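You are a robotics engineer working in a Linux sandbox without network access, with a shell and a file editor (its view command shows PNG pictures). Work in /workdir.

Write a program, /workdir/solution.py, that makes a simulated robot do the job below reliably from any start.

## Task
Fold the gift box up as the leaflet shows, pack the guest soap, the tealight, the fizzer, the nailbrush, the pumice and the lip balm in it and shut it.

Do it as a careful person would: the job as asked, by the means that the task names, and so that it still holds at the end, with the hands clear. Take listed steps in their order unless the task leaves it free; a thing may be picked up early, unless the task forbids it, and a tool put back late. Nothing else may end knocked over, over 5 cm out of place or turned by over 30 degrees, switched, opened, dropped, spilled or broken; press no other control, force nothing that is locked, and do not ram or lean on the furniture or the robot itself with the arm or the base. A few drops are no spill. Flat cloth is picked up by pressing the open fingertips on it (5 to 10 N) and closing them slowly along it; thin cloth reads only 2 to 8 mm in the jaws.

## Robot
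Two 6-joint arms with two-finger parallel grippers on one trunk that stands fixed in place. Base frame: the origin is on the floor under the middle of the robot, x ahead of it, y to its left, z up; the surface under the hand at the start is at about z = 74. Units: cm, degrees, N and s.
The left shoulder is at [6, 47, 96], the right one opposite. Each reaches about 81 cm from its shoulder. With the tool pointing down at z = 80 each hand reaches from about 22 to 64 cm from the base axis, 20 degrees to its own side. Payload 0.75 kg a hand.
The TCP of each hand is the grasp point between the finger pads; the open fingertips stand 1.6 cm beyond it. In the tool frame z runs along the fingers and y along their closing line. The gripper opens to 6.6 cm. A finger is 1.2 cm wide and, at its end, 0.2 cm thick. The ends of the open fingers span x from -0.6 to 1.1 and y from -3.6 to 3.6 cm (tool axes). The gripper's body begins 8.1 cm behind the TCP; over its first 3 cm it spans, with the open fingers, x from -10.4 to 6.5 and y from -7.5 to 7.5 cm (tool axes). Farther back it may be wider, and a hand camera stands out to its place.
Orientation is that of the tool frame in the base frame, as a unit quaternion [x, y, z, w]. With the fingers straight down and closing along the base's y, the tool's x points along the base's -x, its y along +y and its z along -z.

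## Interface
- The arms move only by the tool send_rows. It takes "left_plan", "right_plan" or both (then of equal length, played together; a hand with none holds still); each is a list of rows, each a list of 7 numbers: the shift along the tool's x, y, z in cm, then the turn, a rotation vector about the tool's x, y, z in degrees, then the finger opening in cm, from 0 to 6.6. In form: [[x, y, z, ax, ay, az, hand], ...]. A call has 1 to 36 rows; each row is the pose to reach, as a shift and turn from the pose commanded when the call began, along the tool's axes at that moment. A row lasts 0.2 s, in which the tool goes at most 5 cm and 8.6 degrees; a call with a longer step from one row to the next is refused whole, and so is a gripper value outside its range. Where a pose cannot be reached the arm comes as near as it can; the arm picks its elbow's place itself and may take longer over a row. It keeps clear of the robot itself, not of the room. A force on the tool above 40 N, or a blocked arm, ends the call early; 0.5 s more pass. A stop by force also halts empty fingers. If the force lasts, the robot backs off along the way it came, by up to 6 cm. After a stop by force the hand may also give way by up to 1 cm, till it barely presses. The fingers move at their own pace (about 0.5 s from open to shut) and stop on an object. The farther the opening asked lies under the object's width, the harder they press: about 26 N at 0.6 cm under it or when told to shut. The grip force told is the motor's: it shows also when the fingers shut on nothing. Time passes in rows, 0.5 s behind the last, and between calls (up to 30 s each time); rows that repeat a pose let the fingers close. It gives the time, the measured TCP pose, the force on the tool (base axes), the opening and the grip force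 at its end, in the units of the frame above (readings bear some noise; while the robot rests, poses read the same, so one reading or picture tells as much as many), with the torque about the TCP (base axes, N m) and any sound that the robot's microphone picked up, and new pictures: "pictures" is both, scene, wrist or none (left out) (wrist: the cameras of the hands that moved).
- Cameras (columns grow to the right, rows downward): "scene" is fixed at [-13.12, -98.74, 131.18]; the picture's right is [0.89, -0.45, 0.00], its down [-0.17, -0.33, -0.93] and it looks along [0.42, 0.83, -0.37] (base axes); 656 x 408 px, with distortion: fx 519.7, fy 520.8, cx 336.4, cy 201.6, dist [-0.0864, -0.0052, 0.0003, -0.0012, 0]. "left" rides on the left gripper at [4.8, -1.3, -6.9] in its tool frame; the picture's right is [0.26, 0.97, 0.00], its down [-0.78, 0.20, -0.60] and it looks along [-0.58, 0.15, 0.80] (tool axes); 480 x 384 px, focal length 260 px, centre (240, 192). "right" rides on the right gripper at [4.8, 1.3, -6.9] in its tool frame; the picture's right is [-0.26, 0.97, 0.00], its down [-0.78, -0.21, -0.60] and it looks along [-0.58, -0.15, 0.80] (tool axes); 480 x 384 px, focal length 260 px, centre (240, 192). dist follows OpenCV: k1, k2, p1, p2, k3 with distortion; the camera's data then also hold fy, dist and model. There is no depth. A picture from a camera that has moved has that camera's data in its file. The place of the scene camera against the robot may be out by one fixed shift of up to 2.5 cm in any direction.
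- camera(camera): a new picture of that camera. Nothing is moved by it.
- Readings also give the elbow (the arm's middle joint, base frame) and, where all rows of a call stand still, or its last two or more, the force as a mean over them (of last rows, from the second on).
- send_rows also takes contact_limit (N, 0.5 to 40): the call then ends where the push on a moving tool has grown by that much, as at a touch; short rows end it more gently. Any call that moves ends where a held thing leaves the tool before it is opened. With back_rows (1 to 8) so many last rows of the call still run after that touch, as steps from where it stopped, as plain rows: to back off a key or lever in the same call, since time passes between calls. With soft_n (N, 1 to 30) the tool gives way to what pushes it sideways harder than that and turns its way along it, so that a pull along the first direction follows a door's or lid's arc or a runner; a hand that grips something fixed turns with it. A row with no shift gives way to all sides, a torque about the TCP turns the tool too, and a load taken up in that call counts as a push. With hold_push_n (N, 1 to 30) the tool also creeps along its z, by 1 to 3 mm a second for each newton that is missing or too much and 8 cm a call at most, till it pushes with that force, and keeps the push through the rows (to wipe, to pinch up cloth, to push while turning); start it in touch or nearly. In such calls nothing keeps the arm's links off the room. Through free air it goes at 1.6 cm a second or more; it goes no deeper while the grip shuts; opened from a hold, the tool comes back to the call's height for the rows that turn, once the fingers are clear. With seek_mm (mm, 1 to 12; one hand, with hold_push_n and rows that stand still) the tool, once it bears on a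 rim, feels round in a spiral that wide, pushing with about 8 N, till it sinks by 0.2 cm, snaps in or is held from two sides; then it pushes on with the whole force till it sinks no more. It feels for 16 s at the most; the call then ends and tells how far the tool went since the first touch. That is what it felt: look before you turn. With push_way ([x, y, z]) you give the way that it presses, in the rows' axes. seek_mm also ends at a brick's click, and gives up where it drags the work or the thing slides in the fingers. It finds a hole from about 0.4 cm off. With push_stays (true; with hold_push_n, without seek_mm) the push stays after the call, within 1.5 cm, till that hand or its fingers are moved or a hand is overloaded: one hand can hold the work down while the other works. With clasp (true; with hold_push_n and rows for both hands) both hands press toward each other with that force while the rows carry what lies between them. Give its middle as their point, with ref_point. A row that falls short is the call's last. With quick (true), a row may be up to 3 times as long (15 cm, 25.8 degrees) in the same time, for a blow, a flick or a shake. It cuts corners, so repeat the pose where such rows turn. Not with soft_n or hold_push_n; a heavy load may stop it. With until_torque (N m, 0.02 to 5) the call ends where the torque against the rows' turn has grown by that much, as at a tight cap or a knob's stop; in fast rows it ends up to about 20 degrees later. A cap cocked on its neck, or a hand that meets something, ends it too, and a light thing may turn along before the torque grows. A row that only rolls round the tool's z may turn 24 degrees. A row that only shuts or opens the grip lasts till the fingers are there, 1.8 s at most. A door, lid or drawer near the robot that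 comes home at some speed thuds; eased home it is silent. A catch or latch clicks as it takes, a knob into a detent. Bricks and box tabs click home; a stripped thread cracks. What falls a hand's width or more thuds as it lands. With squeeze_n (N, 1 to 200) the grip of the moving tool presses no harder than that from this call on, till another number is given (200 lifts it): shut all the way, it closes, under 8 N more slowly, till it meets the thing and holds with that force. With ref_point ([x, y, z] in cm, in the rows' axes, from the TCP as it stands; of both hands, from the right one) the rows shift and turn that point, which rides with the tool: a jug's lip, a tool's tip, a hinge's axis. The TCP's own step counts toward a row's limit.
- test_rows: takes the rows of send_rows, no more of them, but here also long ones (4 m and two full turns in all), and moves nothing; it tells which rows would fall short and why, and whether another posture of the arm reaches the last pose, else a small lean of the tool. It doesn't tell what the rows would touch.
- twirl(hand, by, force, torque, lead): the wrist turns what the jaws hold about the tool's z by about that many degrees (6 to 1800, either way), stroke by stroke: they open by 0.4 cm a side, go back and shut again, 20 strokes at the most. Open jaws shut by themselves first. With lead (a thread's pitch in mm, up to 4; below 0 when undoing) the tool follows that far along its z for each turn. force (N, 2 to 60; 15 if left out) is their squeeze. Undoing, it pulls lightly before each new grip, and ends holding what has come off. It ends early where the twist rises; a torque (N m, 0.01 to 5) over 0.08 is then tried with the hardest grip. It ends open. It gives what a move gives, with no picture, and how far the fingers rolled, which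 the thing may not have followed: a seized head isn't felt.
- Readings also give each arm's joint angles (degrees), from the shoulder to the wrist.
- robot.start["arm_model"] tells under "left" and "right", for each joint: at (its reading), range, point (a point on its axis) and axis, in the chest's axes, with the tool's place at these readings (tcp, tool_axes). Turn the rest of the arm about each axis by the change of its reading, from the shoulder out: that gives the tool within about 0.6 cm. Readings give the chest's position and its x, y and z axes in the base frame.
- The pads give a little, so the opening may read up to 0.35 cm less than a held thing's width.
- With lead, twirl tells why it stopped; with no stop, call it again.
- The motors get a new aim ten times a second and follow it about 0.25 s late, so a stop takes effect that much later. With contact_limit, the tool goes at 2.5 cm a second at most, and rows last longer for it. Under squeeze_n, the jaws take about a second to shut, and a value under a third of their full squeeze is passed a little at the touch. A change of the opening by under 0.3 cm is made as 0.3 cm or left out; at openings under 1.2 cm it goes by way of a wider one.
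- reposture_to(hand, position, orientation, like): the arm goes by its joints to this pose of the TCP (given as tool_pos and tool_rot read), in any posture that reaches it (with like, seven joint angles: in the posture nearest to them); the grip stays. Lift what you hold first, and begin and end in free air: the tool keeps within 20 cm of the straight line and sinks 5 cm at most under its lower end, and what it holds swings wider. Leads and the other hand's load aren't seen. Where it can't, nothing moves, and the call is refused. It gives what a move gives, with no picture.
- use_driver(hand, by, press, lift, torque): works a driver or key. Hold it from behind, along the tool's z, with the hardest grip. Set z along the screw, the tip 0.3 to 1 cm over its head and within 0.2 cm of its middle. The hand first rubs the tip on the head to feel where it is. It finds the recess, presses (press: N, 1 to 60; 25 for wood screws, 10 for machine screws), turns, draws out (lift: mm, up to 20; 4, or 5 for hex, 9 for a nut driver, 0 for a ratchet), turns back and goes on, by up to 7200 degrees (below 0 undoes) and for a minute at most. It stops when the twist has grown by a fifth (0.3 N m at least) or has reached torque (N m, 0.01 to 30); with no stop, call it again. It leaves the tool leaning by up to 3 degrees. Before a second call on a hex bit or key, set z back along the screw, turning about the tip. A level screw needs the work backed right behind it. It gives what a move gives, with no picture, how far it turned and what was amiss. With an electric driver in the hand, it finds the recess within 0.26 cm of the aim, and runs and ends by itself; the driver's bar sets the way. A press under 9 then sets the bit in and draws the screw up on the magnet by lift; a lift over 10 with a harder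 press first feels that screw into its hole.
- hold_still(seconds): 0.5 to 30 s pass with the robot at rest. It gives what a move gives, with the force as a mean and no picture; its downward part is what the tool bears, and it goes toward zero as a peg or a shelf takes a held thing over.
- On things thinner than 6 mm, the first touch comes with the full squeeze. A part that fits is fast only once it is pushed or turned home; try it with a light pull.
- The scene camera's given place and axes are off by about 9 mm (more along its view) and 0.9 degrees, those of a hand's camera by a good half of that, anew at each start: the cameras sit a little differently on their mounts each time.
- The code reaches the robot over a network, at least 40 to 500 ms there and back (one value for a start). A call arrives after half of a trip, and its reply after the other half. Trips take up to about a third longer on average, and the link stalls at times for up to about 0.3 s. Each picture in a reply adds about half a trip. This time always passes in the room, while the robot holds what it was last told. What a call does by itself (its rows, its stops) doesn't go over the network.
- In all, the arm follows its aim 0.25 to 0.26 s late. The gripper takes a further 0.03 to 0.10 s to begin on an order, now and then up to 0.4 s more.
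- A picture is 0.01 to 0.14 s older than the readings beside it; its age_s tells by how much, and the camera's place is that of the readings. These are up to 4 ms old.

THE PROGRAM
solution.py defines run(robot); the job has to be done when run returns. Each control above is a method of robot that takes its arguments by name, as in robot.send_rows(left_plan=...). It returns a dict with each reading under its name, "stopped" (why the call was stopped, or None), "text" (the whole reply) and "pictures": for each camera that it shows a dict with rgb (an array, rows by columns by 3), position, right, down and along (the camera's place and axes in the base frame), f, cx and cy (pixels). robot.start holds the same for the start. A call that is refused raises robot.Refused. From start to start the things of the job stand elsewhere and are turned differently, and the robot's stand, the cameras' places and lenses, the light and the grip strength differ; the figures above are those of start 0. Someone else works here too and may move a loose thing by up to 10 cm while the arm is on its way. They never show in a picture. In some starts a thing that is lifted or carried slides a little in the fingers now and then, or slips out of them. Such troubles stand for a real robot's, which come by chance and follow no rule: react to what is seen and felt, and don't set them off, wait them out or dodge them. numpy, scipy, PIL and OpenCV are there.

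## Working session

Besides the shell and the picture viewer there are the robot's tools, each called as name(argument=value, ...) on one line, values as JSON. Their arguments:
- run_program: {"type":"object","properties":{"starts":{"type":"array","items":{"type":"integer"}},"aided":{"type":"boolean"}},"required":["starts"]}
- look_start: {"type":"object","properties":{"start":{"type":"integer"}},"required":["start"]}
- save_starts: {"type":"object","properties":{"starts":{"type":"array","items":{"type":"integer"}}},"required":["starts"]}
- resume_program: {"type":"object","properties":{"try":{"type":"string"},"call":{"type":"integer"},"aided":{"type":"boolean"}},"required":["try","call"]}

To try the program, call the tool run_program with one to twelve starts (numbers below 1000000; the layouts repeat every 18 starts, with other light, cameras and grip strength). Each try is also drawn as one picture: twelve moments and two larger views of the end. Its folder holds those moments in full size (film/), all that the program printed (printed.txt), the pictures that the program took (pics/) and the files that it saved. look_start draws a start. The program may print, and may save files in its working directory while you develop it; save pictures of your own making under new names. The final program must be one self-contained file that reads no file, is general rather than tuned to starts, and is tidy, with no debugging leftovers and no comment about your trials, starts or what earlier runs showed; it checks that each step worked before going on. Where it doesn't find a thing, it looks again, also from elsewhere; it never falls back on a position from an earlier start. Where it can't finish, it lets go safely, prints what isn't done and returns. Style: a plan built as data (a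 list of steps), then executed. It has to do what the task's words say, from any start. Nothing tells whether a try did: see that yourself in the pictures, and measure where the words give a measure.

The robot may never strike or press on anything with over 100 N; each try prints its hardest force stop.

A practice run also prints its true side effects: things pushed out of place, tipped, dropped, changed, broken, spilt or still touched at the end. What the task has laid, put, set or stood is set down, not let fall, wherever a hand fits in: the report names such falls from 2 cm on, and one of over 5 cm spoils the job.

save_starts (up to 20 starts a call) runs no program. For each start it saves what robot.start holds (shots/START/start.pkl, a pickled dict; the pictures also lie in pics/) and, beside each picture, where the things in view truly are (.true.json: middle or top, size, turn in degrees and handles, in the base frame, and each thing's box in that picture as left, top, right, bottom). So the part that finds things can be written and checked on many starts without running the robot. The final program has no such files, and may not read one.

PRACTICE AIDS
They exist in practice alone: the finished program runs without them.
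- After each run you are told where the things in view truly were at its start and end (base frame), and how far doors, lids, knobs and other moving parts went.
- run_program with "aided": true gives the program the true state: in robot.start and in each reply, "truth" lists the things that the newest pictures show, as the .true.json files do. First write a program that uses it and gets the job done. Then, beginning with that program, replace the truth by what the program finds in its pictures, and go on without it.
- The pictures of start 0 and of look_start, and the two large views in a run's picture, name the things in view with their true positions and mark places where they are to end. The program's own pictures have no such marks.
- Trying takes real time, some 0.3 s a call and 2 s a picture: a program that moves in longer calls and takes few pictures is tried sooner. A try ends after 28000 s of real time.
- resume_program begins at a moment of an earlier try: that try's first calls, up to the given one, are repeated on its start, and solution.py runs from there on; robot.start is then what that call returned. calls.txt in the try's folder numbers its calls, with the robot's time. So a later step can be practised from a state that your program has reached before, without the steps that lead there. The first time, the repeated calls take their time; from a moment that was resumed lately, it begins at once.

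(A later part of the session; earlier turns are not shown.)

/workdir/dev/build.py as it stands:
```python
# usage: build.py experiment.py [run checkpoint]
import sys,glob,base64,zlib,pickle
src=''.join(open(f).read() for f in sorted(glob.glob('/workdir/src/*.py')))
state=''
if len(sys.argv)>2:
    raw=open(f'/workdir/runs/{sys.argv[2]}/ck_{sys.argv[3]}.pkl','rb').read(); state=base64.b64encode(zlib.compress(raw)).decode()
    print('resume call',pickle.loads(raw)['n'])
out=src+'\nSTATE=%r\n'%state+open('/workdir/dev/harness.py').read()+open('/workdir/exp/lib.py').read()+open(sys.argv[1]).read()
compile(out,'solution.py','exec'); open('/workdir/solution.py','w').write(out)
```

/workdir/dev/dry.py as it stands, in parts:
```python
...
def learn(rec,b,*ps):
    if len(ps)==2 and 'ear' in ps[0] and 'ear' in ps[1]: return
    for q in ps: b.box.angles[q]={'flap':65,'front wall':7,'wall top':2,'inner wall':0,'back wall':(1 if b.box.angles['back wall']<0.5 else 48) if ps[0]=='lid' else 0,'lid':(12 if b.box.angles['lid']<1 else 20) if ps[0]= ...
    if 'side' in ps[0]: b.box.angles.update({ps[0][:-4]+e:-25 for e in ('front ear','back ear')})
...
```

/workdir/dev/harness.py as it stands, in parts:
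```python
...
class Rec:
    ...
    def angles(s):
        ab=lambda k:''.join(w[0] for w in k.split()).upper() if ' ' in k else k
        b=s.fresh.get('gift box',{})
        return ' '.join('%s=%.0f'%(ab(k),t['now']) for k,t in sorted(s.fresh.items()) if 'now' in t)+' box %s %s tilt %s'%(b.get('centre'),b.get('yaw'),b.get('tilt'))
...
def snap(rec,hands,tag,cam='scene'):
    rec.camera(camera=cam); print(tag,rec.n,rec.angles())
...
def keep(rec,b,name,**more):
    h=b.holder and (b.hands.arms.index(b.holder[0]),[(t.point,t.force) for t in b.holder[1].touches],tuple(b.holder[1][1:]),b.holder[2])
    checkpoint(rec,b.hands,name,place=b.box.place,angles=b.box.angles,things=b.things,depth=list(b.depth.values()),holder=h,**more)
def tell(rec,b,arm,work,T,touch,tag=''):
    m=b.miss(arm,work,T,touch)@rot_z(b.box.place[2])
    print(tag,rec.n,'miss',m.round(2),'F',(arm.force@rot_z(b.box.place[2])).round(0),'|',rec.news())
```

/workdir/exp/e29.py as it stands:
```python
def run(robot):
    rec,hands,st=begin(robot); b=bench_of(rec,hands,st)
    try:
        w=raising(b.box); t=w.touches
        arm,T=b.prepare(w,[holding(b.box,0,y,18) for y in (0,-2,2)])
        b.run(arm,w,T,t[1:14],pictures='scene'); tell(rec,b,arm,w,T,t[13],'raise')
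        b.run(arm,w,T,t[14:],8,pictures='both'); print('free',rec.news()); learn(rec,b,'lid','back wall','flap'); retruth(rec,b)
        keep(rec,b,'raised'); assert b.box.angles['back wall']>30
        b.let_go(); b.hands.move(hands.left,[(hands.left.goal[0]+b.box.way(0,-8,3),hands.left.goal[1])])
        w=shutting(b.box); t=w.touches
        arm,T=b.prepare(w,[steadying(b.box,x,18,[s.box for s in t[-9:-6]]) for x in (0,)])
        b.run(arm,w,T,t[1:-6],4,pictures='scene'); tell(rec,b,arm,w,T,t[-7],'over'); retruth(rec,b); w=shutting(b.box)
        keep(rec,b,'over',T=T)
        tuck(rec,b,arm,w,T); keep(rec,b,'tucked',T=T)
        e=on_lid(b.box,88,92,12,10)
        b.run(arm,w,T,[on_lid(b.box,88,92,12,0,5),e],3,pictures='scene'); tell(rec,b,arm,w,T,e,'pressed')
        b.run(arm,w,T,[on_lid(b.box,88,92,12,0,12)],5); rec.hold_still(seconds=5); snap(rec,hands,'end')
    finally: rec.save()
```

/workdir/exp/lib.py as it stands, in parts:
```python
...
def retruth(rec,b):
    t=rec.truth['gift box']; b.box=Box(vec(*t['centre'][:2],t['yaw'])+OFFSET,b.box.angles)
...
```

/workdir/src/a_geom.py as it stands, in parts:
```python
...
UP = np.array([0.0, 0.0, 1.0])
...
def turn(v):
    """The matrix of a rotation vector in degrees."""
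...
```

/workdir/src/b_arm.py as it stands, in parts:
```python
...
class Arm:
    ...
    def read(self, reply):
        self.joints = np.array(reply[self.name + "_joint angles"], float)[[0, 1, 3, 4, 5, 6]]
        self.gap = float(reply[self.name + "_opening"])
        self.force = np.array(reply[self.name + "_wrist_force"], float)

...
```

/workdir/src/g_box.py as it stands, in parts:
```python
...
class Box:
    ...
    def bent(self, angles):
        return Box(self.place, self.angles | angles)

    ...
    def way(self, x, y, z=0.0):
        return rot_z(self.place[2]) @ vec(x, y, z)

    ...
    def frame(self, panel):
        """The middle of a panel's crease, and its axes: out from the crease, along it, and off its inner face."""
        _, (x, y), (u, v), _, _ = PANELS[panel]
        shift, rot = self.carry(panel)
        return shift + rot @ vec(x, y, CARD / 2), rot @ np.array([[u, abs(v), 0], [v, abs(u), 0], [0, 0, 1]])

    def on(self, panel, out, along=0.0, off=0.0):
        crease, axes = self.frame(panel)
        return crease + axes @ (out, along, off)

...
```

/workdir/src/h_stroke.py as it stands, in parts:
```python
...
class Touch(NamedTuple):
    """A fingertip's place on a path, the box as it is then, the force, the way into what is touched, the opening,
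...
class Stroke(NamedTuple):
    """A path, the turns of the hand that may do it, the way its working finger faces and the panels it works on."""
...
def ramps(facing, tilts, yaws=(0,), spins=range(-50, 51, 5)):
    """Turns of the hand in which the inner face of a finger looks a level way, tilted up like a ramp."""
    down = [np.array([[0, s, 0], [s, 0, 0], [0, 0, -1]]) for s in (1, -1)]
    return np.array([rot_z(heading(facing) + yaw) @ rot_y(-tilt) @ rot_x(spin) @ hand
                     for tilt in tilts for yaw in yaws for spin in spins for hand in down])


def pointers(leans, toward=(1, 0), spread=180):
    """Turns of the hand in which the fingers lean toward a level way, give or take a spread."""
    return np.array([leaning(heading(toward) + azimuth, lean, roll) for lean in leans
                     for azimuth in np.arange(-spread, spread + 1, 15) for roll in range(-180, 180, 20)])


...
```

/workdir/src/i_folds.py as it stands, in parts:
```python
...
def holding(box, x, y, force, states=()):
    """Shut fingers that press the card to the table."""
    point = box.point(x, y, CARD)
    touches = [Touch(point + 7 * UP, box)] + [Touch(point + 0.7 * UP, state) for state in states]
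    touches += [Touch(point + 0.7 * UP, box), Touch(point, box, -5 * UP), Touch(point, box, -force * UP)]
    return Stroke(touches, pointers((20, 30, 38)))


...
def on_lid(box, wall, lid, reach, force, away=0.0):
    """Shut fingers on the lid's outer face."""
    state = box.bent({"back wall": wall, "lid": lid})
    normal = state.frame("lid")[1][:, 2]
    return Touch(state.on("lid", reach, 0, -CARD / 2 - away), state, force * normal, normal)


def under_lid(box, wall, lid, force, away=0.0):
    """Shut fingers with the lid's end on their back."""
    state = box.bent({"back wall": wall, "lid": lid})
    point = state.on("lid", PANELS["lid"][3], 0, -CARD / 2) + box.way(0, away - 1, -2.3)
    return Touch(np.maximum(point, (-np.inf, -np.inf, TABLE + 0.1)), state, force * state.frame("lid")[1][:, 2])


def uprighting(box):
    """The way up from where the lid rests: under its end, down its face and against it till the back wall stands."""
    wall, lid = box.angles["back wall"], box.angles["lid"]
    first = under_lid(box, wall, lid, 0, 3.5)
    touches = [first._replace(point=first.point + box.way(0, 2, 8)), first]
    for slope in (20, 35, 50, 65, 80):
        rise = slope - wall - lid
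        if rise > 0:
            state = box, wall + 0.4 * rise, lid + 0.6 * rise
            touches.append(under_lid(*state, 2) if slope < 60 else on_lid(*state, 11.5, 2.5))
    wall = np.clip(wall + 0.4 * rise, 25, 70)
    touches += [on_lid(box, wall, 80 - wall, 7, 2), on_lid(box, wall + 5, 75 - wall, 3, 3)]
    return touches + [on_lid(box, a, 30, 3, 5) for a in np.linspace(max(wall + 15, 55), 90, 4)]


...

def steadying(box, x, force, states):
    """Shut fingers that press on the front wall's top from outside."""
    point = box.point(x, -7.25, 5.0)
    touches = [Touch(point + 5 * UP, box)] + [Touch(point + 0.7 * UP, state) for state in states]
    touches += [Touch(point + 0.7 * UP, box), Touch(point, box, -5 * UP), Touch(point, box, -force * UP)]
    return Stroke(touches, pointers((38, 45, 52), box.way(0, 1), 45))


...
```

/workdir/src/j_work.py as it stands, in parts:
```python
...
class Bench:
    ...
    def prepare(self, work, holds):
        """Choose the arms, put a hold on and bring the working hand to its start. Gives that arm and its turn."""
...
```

```bash
cd /workdir && python3 - <<'EOF'
s=open('src/i_folds.py').read()
a=s.index('def uprighting(box):'); b=s.index('def steadying(')
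s=s[:a]+'''def hoisting(box, wing):
    """The fingers take a wing and swing the lid up by it, so that the back wall's crease bends and not the lid's."""
    facing = box.way(1, 0)

    def at(wall, opening, out=2.2, force=0.0):
        state = box.bent({"back wall": wall, "lid": box.angles["lid"] + force})
        axes = state.frame("lid")[1]
        return Touch(state.on(wing, out, 0.5) - facing * opening / 2, state, force * (axes[:, 2] + axes[:, 0]), -UP, opening,
                     turn(0.5 * wall * facing))

    begin = box.angles["back wall"]
    touches = [at(begin, 3, 8), at(begin, 3), at(begin, 0.01)]
    touches += [at(wall, 0.01, force=2.5) for wall in np.linspace(begin + 8, 62, 6)]
    touches += [at(48, 0.01), at(32, 0.01), at(32, 3), at(32, 3, 8)]
    return Stroke(touches, ramps(facing, (0,), spins=range(-35, 36, 5)), facing, (wing,))


def uprighting(box):
    """The way up from where the lid rests: under its end and down its face, till the back wall stands."""
    wall, lid = box.angles["back wall"], box.angles["lid"]
    first = under_lid(box, wall, lid, 0, 3.5) if wall + lid < 60 else on_lid(box, wall, lid, 11.5, 0, 2)
    touches = [first._replace(point=first.point + box.way(0, 2, 8)), first]
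    touches += [under_lid(box, slope - lid - 4, lid + 4, 1.5) for slope in (40, 54) if slope > wall + lid + 4]
    touches += [on_lid(box, slope - lid - 6, lid + 6, reach, force)
                for slope, reach, force in ((68, 11.5, 2), (78, 9, 2.5), (86, 7, 3)) if slope > wall + lid + 6]
    return touches + [on_lid(box, 90, lid + 10, 5, 4), on_lid(box, 90, max(lid + 14, 25), 4.5, 6)]


def raising(box):
    """Shut fingers raise the lid till the back wall stands, and let it sink back."""
    touches = uprighting(box)
    touches += [on_lid(box, 75, 8, 7, 1), on_lid(box, 62, 6, 11.5, 0), under_lid(box, 42, 5, 0, 3)]
    touches.append(touches[-1]._replace(point=touches[-1].point + box.way(0, 2, 8)))
    return Stroke(touches, pointers((46, 52, 58), box.way(0, -1), 30), UP, ("lid", "flap"))


'''+s[b:]
open('src/i_folds.py','w').write(s)
s=open('exp/e29.py').read()
a=s.index("        w=raising(b.box)"); b=s.index("        b.run(arm,w,T,t[14:]")
s=s[:a]+'''        w=hoisting(b.box,'right wing'); t=w.touches
        arm,T=b.prepare(w,[holding(b.box,0,y,18) for y in (0,-2,2)]); snap(rec,hands,''); retruth(rec,b); w=hoisting(b.box,'right wing'); t=w.touches
        assert b.run(arm,w,T,t[1:2]); b.run(arm,w,T,t[2:3],rest=4)
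        for i,j in ((3,6),(6,9)):
            assert b.run(arm,w,T,t[i:j],pictures='both'); tell(rec,b,arm,w,T,t[j-1],'hoist %.2f'%arm.gap)
        b.run(arm,w,T,t[9:11]); b.run(arm,w,T,t[11:12],rest=3); b.run(arm,w,T,t[12:],8,pictures='both'); print('free',rec.news())
        learn(rec,b,'lid','back wall','flap'); retruth(rec,b); keep(rec,b,'hoisted'); assert b.box.angles['back wall']>20
        w=raising(b.box); t=w.touches
        arm,T=b.prepare(w,[holding(b.box,0,y,18) for y in (0,-2,2)])
        b.run(arm,w,T,t[1:-7],pictures='scene'); tell(rec,b,arm,w,T,t[-8],'raise')
        b.run(arm,w,T,t[-7:-4],pictures='scene'); tell(rec,b,arm,w,T,t[-5],'raise')
'''+s[b:].replace('t[14:]','t[-4:]')
open('exp/e29.py','w').write(s)
s=open('dev/dry.py').read()
s=s.replace("(1 if b.box.angles['back wall']<0.5 else 48)","(29 if b.box.angles['back wall']<10 else 46)").replace("(12 if b.box.angles['lid']<1 else 20)","3")
open('dev/dry.py','w').write(s)
EOF
python3 dev/build.py exp/e29.py 048_start2 flap && python3 dev/dry.py
```

```text
resume call 214
dry ok, 113 s
cast 0.25 right hold 0 lean 15 | cast 0.78 right hold 0 lean 58 | cast 0.68 right hold 0 lean 52
left min [  24.   25.   71.   15.   21. -147.] max [ 55.  57.  99.  54.  50. 122.] step [ 2.  2.  2.  2.  2. 12.]
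right min [  12.   -5.   45.   -2.   30. -142.] max [ 59.  56. 129. 102. 101.  34.] step [ 4.  6.  8.  9.  6. 12.]
```

```bash
cd /workdir; ls; wc -l src/*.py exp/lib.py exp/e29.py dev/*.py | tail -50; cat src/a_geom.py src/b_arm.py src/c_hands.py
```

```text
dev
exp
pics
runs
shots
solution.py
src
start0
v
    95 src/a_geom.py
   131 src/b_arm.py
   122 src/c_hands.py
    59 src/d_view.py
   150 src/e_blank.py
    55 src/f_survey.py
    92 src/g_box.py
   115 src/h_stroke.py
   193 src/i_folds.py
   138 src/j_work.py
    84 exp/lib.py
    26 exp/e29.py
    40 dev/bot1.py
     9 dev/build.py
    19 dev/cam.py
     9 dev/crop.py
    40 dev/dry.py
     6 dev/env.py
    82 dev/flatfit.py
    66 dev/harness.py
    34 dev/kin.py
    27 dev/layouts.py
     9 dev/lg.py
    27 dev/lib0.py
    12 dev/mont.py
    17 dev/rect.py
    22 dev/t1.py
    31 dev/t10.py
    16 dev/t11.py
    17 dev/t12.py
    12 dev/t13.py
    13 dev/t14.py
    13 dev/t2.py
    18 dev/t20.py
    19 dev/t3.py
    37 dev/t4.py
    17 dev/t5.py
    28 dev/t6.py
    12 dev/t7.py
    59 dev/t8.py
    10 dev/t9.py
  1981 total
from typing import NamedTuple

import numpy as np
import cv2
from scipy.ndimage import map_coordinates
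from scipy.spatial.distance import cdist
from scipy.spatial.transform import Rotation

TABLE = 74.0
UP = np.array([0.0, 0.0, 1.0])


class Failed(Exception):
    """A step could not be done."""


# ---------------------------------------------------------------- geometry

def vec(*parts):
    return np.array(parts, float)


def unit(v):
    v = np.asarray(v, float)
    return v / np.linalg.norm(v)


def cos(angle):
    return np.cos(np.radians(angle))


def sin(angle):
    return np.sin(np.radians(angle))


def heading(v):
    return float(np.degrees(np.arctan2(v[1], v[0])))


def wrap(angle):
    return (angle + 180.0) % 360.0 - 180.0


def rot_x(a):
    c, s = cos(a), sin(a)
    return np.array([[1, 0, 0], [0, c, -s], [0, s, c]])


def rot_y(a):
    c, s = cos(a), sin(a)
    return np.array([[c, 0, s], [0, 1, 0], [-s, 0, c]])


def rot_z(a):
    c, s = cos(a), sin(a)
    return np.array([[c, -s, 0], [s, c, 0], [0, 0, 1]])


def turn(v):
    """The matrix of a rotation vector in degrees."""
    x, y, z = v
    angle = (x * x + y * y + z * z) ** 0.5
    if angle < 1e-9:
        return np.eye(3)
    k = np.array([[0, -z, y], [z, 0, -x], [-y, x, 0]]) / angle
    return np.eye(3) + sin(angle) * k + (1 - cos(angle)) * (k @ k)


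def turn_vector(rot):
    return Rotation.from_matrix(rot).as_rotvec(degrees=True)


def tool_axes(along, back):
    """The tool's axes from the way its fingers point and the side that its camera is on."""
    z = unit(along)
    x = unit(back - z * (back @ z))
    return np.column_stack([x, np.cross(z, x), z])


def leaning(azimuth, lean, roll):
    """Fingers that point down but for a lean toward an azimuth; at no roll the camera is under them."""
    return rot_z(azimuth) @ rot_y(180 - lean) @ rot_z(roll)


def solve(residuals, guess, mean, spread, noise, reach, rounds=3):
    """Gauss-Newton with a prior, in which residuals beyond reach count less. Gives values and covariance."""
    x = np.array(guess, float)
    for _ in range(rounds):
        r = residuals(x)
        jac = np.column_stack([(residuals(x + step) - r) / 1e-3 for step in np.diag(spread * 1e-3)])
        weight = 1 / (1 + (r / reach) ** 2) / noise ** 2
        normal = jac.T @ (jac * weight[:, None]) + np.eye(len(x))
        x = x - spread * np.linalg.solve(normal, jac.T @ (weight * r) + (x - mean) / spread)
    return x, np.linalg.inv(normal) * np.outer(spread, spread)


# ---------------------------------------------------------------- the arms

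UPPER_ARM = vec(6, 0, 30)
FOREARM = 30.0
WRIST_TO_TCP = 20.0
TIP = vec(0.4, 0, 1.6)
WIDE_OPEN = 6.6
JOINT_RANGE = np.array([[-170, 170], [-100, 66], [19, 172], [-168, 168], [10, 120], [-168, 168]])
JOINT_FRICTION = vec(0.27, 0.74, 0.48, 0.25, 0.13, 0.35)
JOINT_SAG = vec(0, 1.6, 0.53, 0.48, 0.3, 0)
JOINT_GIVE = vec(0.85, 0.25, 0.15, 0.5, 0.25, 1.0)
# Joint offsets, shift and tilt of the shoulder, shift and turn of the camera on its mount.
CALIBRATION_SPREAD = vec(1.5, 1.5, 1.5, 4, 3, 4, 0.8, 0.8, 0.8, 0.5, 0.5, 0.5, 0.5, 0.6, 0.4, 0.4, 0.4)


class Arm:
    """An arm's kinematics, its calibration and what it was last told. Poses are those of the fingertips."""

    def __init__(self, name, reply):
        self.name = name
        self.sign = 1 if name == "right" else -1
        self.shoulder = vec(6, -47 * self.sign, 96)
        self.calibration = np.zeros(len(CALIBRATION_SPREAD))
        self.opening = WIDE_OPEN
        self.steady = False
        self.read(reply)
        self.take_up()

    def read(self, reply):
        self.joints = np.array(reply[self.name + "_joint angles"], float)[[0, 1, 3, 4, 5, 6]]
        self.gap = float(reply[self.name + "_opening"])
        self.force = np.array(reply[self.name + "_wrist_force"], float)

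    def take_up(self):
        """Go on from the readings, where the command is not known."""
        self.aim = self.joints.copy()
        self.drag = np.zeros(6)
        self.command = self.nominal(self.joints - self.sag(self.joints))[:2]
        self.known = False

    def nominal(self, q):
        """TCP, tool axes, elbow and wrist of the ideal arm."""
        upper = rot_z(self.sign * q[0]) @ rot_y(q[1])
        elbow = self.shoulder + upper @ UPPER_ARM
        fore = upper @ rot_y(q[2])
        wrist = elbow + FOREARM * fore[:, 2]
        rot = fore @ rot_z(self.sign * q[3]) @ rot_y(q[4]) @ rot_z(self.sign * q[5])
        return wrist + WRIST_TO_TCP * rot[:, 2], rot, elbow, wrist

    def pose(self, q=None, calibration=None):
        """Where the fingertips truly are at these readings."""
        c = self.calibration if calibration is None else calibration
        tcp, rot, _, _ = self.nominal((self.joints if q is None else q) + c[:6])
        tilt = turn((c[9], c[10], 0))
        return self.shoulder + c[6:9] + tilt @ (tcp + rot @ TIP - self.shoulder), tilt @ rot

    @property
    def goal(self):
        return self.pose(self.aim)

    def mount(self, calibration=None):
        """The camera's place and axes, from the fingertips."""
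        c = self.calibration if calibration is None else calibration
        s = self.sign
        axes = np.array([[-0.2565 * s, -0.775, -0.5775], [0.9665, -0.2058 * s, -0.1531 * s], [0, -0.5975, 0.8019]])
        return vec(4.8, 1.3 * s, -6.9) - TIP + c[11:14], turn(c[14:17]) @ axes

    def camera(self, q, calibration=None):
        tip, rot = self.pose(q, calibration)
        place, axes = self.mount(calibration)
        return tip + rot @ place, rot @ axes

    def reach(self, tips, rots):
        """The readings at which the fingertips have these poses, and how far inside its range each lies."""
        c = self.calibration
        tilt = turn((c[9], c[10], 0))
        rots = tilt.T @ np.asarray(rots)
        wrist = (np.asarray(tips) - self.shoulder - c[6:9]) @ tilt - rots @ (TIP + WRIST_TO_TCP * UP)
        upper = np.linalg.norm(UPPER_ARM)
        crank = np.arctan2(UPPER_ARM[0], UPPER_ARM[2])
        stretch = (np.sum(wrist ** 2, -1) - upper ** 2 - FOREARM ** 2) / (2 * upper * FOREARM)
        bend = np.arccos(np.clip(stretch, -1, 1))
        azimuth = np.arctan2(wrist[..., 1], wrist[..., 0])
        rise = (np.arctan2(np.hypot(wrist[..., 0], wrist[..., 1]), wrist[..., 2])
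                - np.arctan2(FOREARM * np.sin(bend), upper + FOREARM * np.cos(bend)))
        ca, sa, cp, sp = np.cos(azimuth), np.sin(azimuth), np.cos(rise + bend), np.sin(rise + bend)
        fore = np.stack([np.stack([ca * cp, sa * cp, -sp], -1), np.stack([-sa, ca, 0 * ca], -1),
                         np.stack([ca * sp, sa * sp, cp], -1)], -2)
        m = fore @ rots
        q = np.degrees(np.stack([self.sign * azimuth, rise - crank, bend + crank,
                                 self.sign * np.arctan2(m[..., 1, 2], m[..., 0, 2]),
                                 np.arccos(np.clip(m[..., 2, 2], -1, 1)),
                                 self.sign * np.arctan2(m[..., 2, 1], -m[..., 2, 0])], -1)) - c[:6]
        margin = np.minimum(q - JOINT_RANGE[:, 0], JOINT_RANGE[:, 1] - q).min(-1)
        return q, margin - 100 * np.maximum(stretch - 1, 0)

    def sag(self, q):
        """How far the weight of the arm turns each joint past its command."""
        _, rot, elbow, wrist = self.nominal(q)
        base = rot_z(self.sign * q[0])
        fore = base @ rot_y(q[1] + q[2])
        hand = 9 * rot[:, 2]

        def moment(axis, lever):
            return lever[0] * axis[1] - lever[1] * axis[0]

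        beyond_elbow = 1.3 * (wrist - elbow) + 0.9 * hand
        return JOINT_SAG * vec(0, moment(base[:, 1], 2.1 * (elbow - self.shoulder) + beyond_elbow) / 100,
                               moment(base[:, 1], beyond_elbow) / 50,
                               self.sign * moment(fore[:, 2], hand) / 9,
                               moment((fore @ rot_z(self.sign * q[3]))[:, 1], hand) / 9, 0)

    def pressing(self, tip, rot, force):
        """The pose to aim at so that the soft arm bears on what it touches here with this force."""
        q = self.reach(tip, rot)[0]
        return self.pose(q + self.give(q) @ force)

    def give(self, q):
        """How far each joint yields to a newton along each axis at the fingertips."""
        levers = np.array([self.pose(q + step)[0] for step in 0.01 * np.eye(6)]) - self.pose(q)[0]
        return JOINT_GIVE[:, None] * levers / np.radians(0.01) / 100

    def order(self, q):
        """Aim at these readings: the command makes up for sag and for friction the way each joint turns."""
        if not self.steady:
            self.drag = np.clip(self.drag + (q - self.aim) / (0.3 * JOINT_FRICTION), -1, 1)
        self.aim = q
        self.command = self.nominal(q - self.sag(q) + JOINT_FRICTION * self.drag)[:2]
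        return self.command


HAND_CORNERS = np.array([(x, y, z) for x, y in ((-10.8, 2.5), (-10.8, -2.5), (6.1, 2.5), (6.1, -2.5), (-2, 7.5), (2, 7.5),
                                                (-2, -7.5), (2, -7.5)) for z in (-9.7, -13)] + [(0, 3.5, 0), (0, -3.5, 0)])


def between(a, b, count):
    """Poses from just after a up to b, along a straight line."""
    spin = turn_vector(a[1].T @ b[1])
    return [(a[0] + (b[0] - a[0]) * t, a[1] @ turn(spin * t)) for t in np.arange(1, count + 1) / count]


class Hands:
    """Plays paths of both arms as rows and keeps the last reply."""

    def __init__(self, robot):
        self.robot = robot
        self.reply = robot.start
        self.left, self.right = self.arms = [Arm(name, robot.start) for name in ("left", "right")]

    def other(self, arm):
        return self.left if arm is self.right else self.right

    def take(self, reply):
        self.reply = reply
        for arm in self.arms:
            arm.read(reply)

    def anchor(self, arm):
        """Make the arm's command known by giving it outright; the hand has to be in free air."""
        if arm.known:
            return
        tcp, rot = arm.order(arm.aim)
        like = np.insert(arm.aim, 2, 0)
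        self.take(self.robot.reposture_to(hand=arm.name, position=tcp.tolist(), like=like.tolist(),
                                          orientation=Rotation.from_matrix(rot).as_quat().tolist()))
        arm.known = True

    def line(self, arm, poses, speed, start=None):
        """Rows (readings, opening) through poses (tip, axes[, opening]) at a speed in cm a second."""
        rows = []
        last, opening = (arm.goal, arm.opening) if start is None else (arm.pose(start[0]), start[1])
        for pose in poses:
            count = int(np.ceil(max(np.linalg.norm(pose[0] - last[0]) / min(0.2 * speed, 2.5),
                                    np.linalg.norm(turn_vector(last[1].T @ pose[1])) / 5, 1) - 1e-6))
            steps = between(last, pose, count)
            q, margin = arm.reach([s[0] for s in steps], [s[1] for s in steps])
            if margin.min() < -4:
                raise Failed("the %s arm can't reach %s" % (arm.name, np.round(pose[0], 1)))
            openings = np.linspace(opening, pose[2] if len(pose) > 2 else opening, count + 1)[1:]
            rows += zip(q, openings)
            last, opening = pose, openings[-1]
        return rows

    def swing(self, arm, q, opening, start=None, above=TABLE + 7):
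        """Rows that take the joints evenly to these readings, with the shoulder raised to stay above a height."""
        begin = arm.aim if start is None else start[0]

        def lowest(joints):
            tip, rot = arm.pose(joints)
            return tip[2] + (HAND_CORNERS @ rot[2]).min()

        def course(t, lift):
            return begin + (q - begin) * t - vec(0, lift * np.sin(np.pi * t), 0, 0, 0, 0)

        times = np.linspace(0, 1, 9)
        above = min(above, lowest(begin), lowest(q)) - 0.1
        lift = next((k for k in range(0, 30, 2) if all(lowest(course(t, k)) > above for t in times)), 30)
        poses = [arm.nominal(course(t, lift))[:2] for t in times]
        pace = max(max(np.linalg.norm(b[0] - a[0]) / 4.5, np.linalg.norm(turn_vector(a[1].T @ b[1])) / 13)
                   for a, b in zip(poses, poses[1:]))
        count = int(np.ceil(max(8 * pace, np.abs(q - begin).max() / 14, 1)))
        return [(course(t, lift), opening) for t in np.arange(1, count + 1) / count]

    def follow(self, arm, course, opening):
        """Rows along a course of joint readings, as few as the pace allows."""
        poses = [arm.nominal(q)[:2] for q in course]
        pace = max(max(np.linalg.norm(b[0] - a[0]) / 4.5, np.linalg.norm(turn_vector(a[1].T @ b[1])) / 13)
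                   for a, b in zip(poses, poses[1:]))
        count = int(np.ceil(max((len(course) - 1) * pace, np.abs(course[-1] - course[0]).max() / 14, 1)))
        times, known = np.arange(1, count + 1) / count, np.linspace(0, 1, len(course))
        return [(np.array([np.interp(t, known, joint) for joint in np.transpose(course)]), opening) for t in times]

    def play(self, plans, rest=0, **options):
        """Play the rows of one or both arms together; rest adds still rows. Says whether all were played."""
        plans = {arm: rows for arm, rows in plans.items() if rows}
        if not plans:
            return True
        length = max(map(len, plans.values())) + rest
        plans = {arm: rows + rows[-1:] * (length - len(rows)) for arm, rows in plans.items()}
        pictures = options.pop("pictures", None)
        for first in range(0, length, 36):
            call = dict(options)
            if pictures and first + 36 >= length:
                call["pictures"] = pictures
            for arm, rows in plans.items():
                last = tcp, rot = arm.command
                call[arm.name + "_plan"] = plan = []
                for q, opening in rows[first:first + 36]:
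                    now = arm.order(q)
                    if (np.linalg.norm(now[0] - last[0]) > 4.9
                            or np.linalg.norm(turn_vector(last[1].T @ now[1])) > 8.4):
                        call["quick"] = True
                    plan.append([*map(float, rot.T @ (now[0] - tcp)), *map(float, turn_vector(rot.T @ now[1])),
                                 float(np.clip(opening, 0, WIDE_OPEN))])
                    last, arm.opening = now, opening
            self.take(self.robot.send_rows(**call))
            if self.reply["stopped"] or "out of reach" in self.reply["text"]:
                for arm in plans:
                    arm.take_up()
                return False
        return True

    def move(self, arm, poses, speed=8.0, **options):
        return self.play({arm: self.line(arm, poses, speed)}, **options)

    def view(self, arm):
        """What the arm's camera sees now."""
        picture = self.reply.get("pictures", {}).get(arm.name)
        if picture is None:
            picture = self.robot.camera(camera=arm.name)["pictures"][arm.name]
        return View(picture, arm)
```

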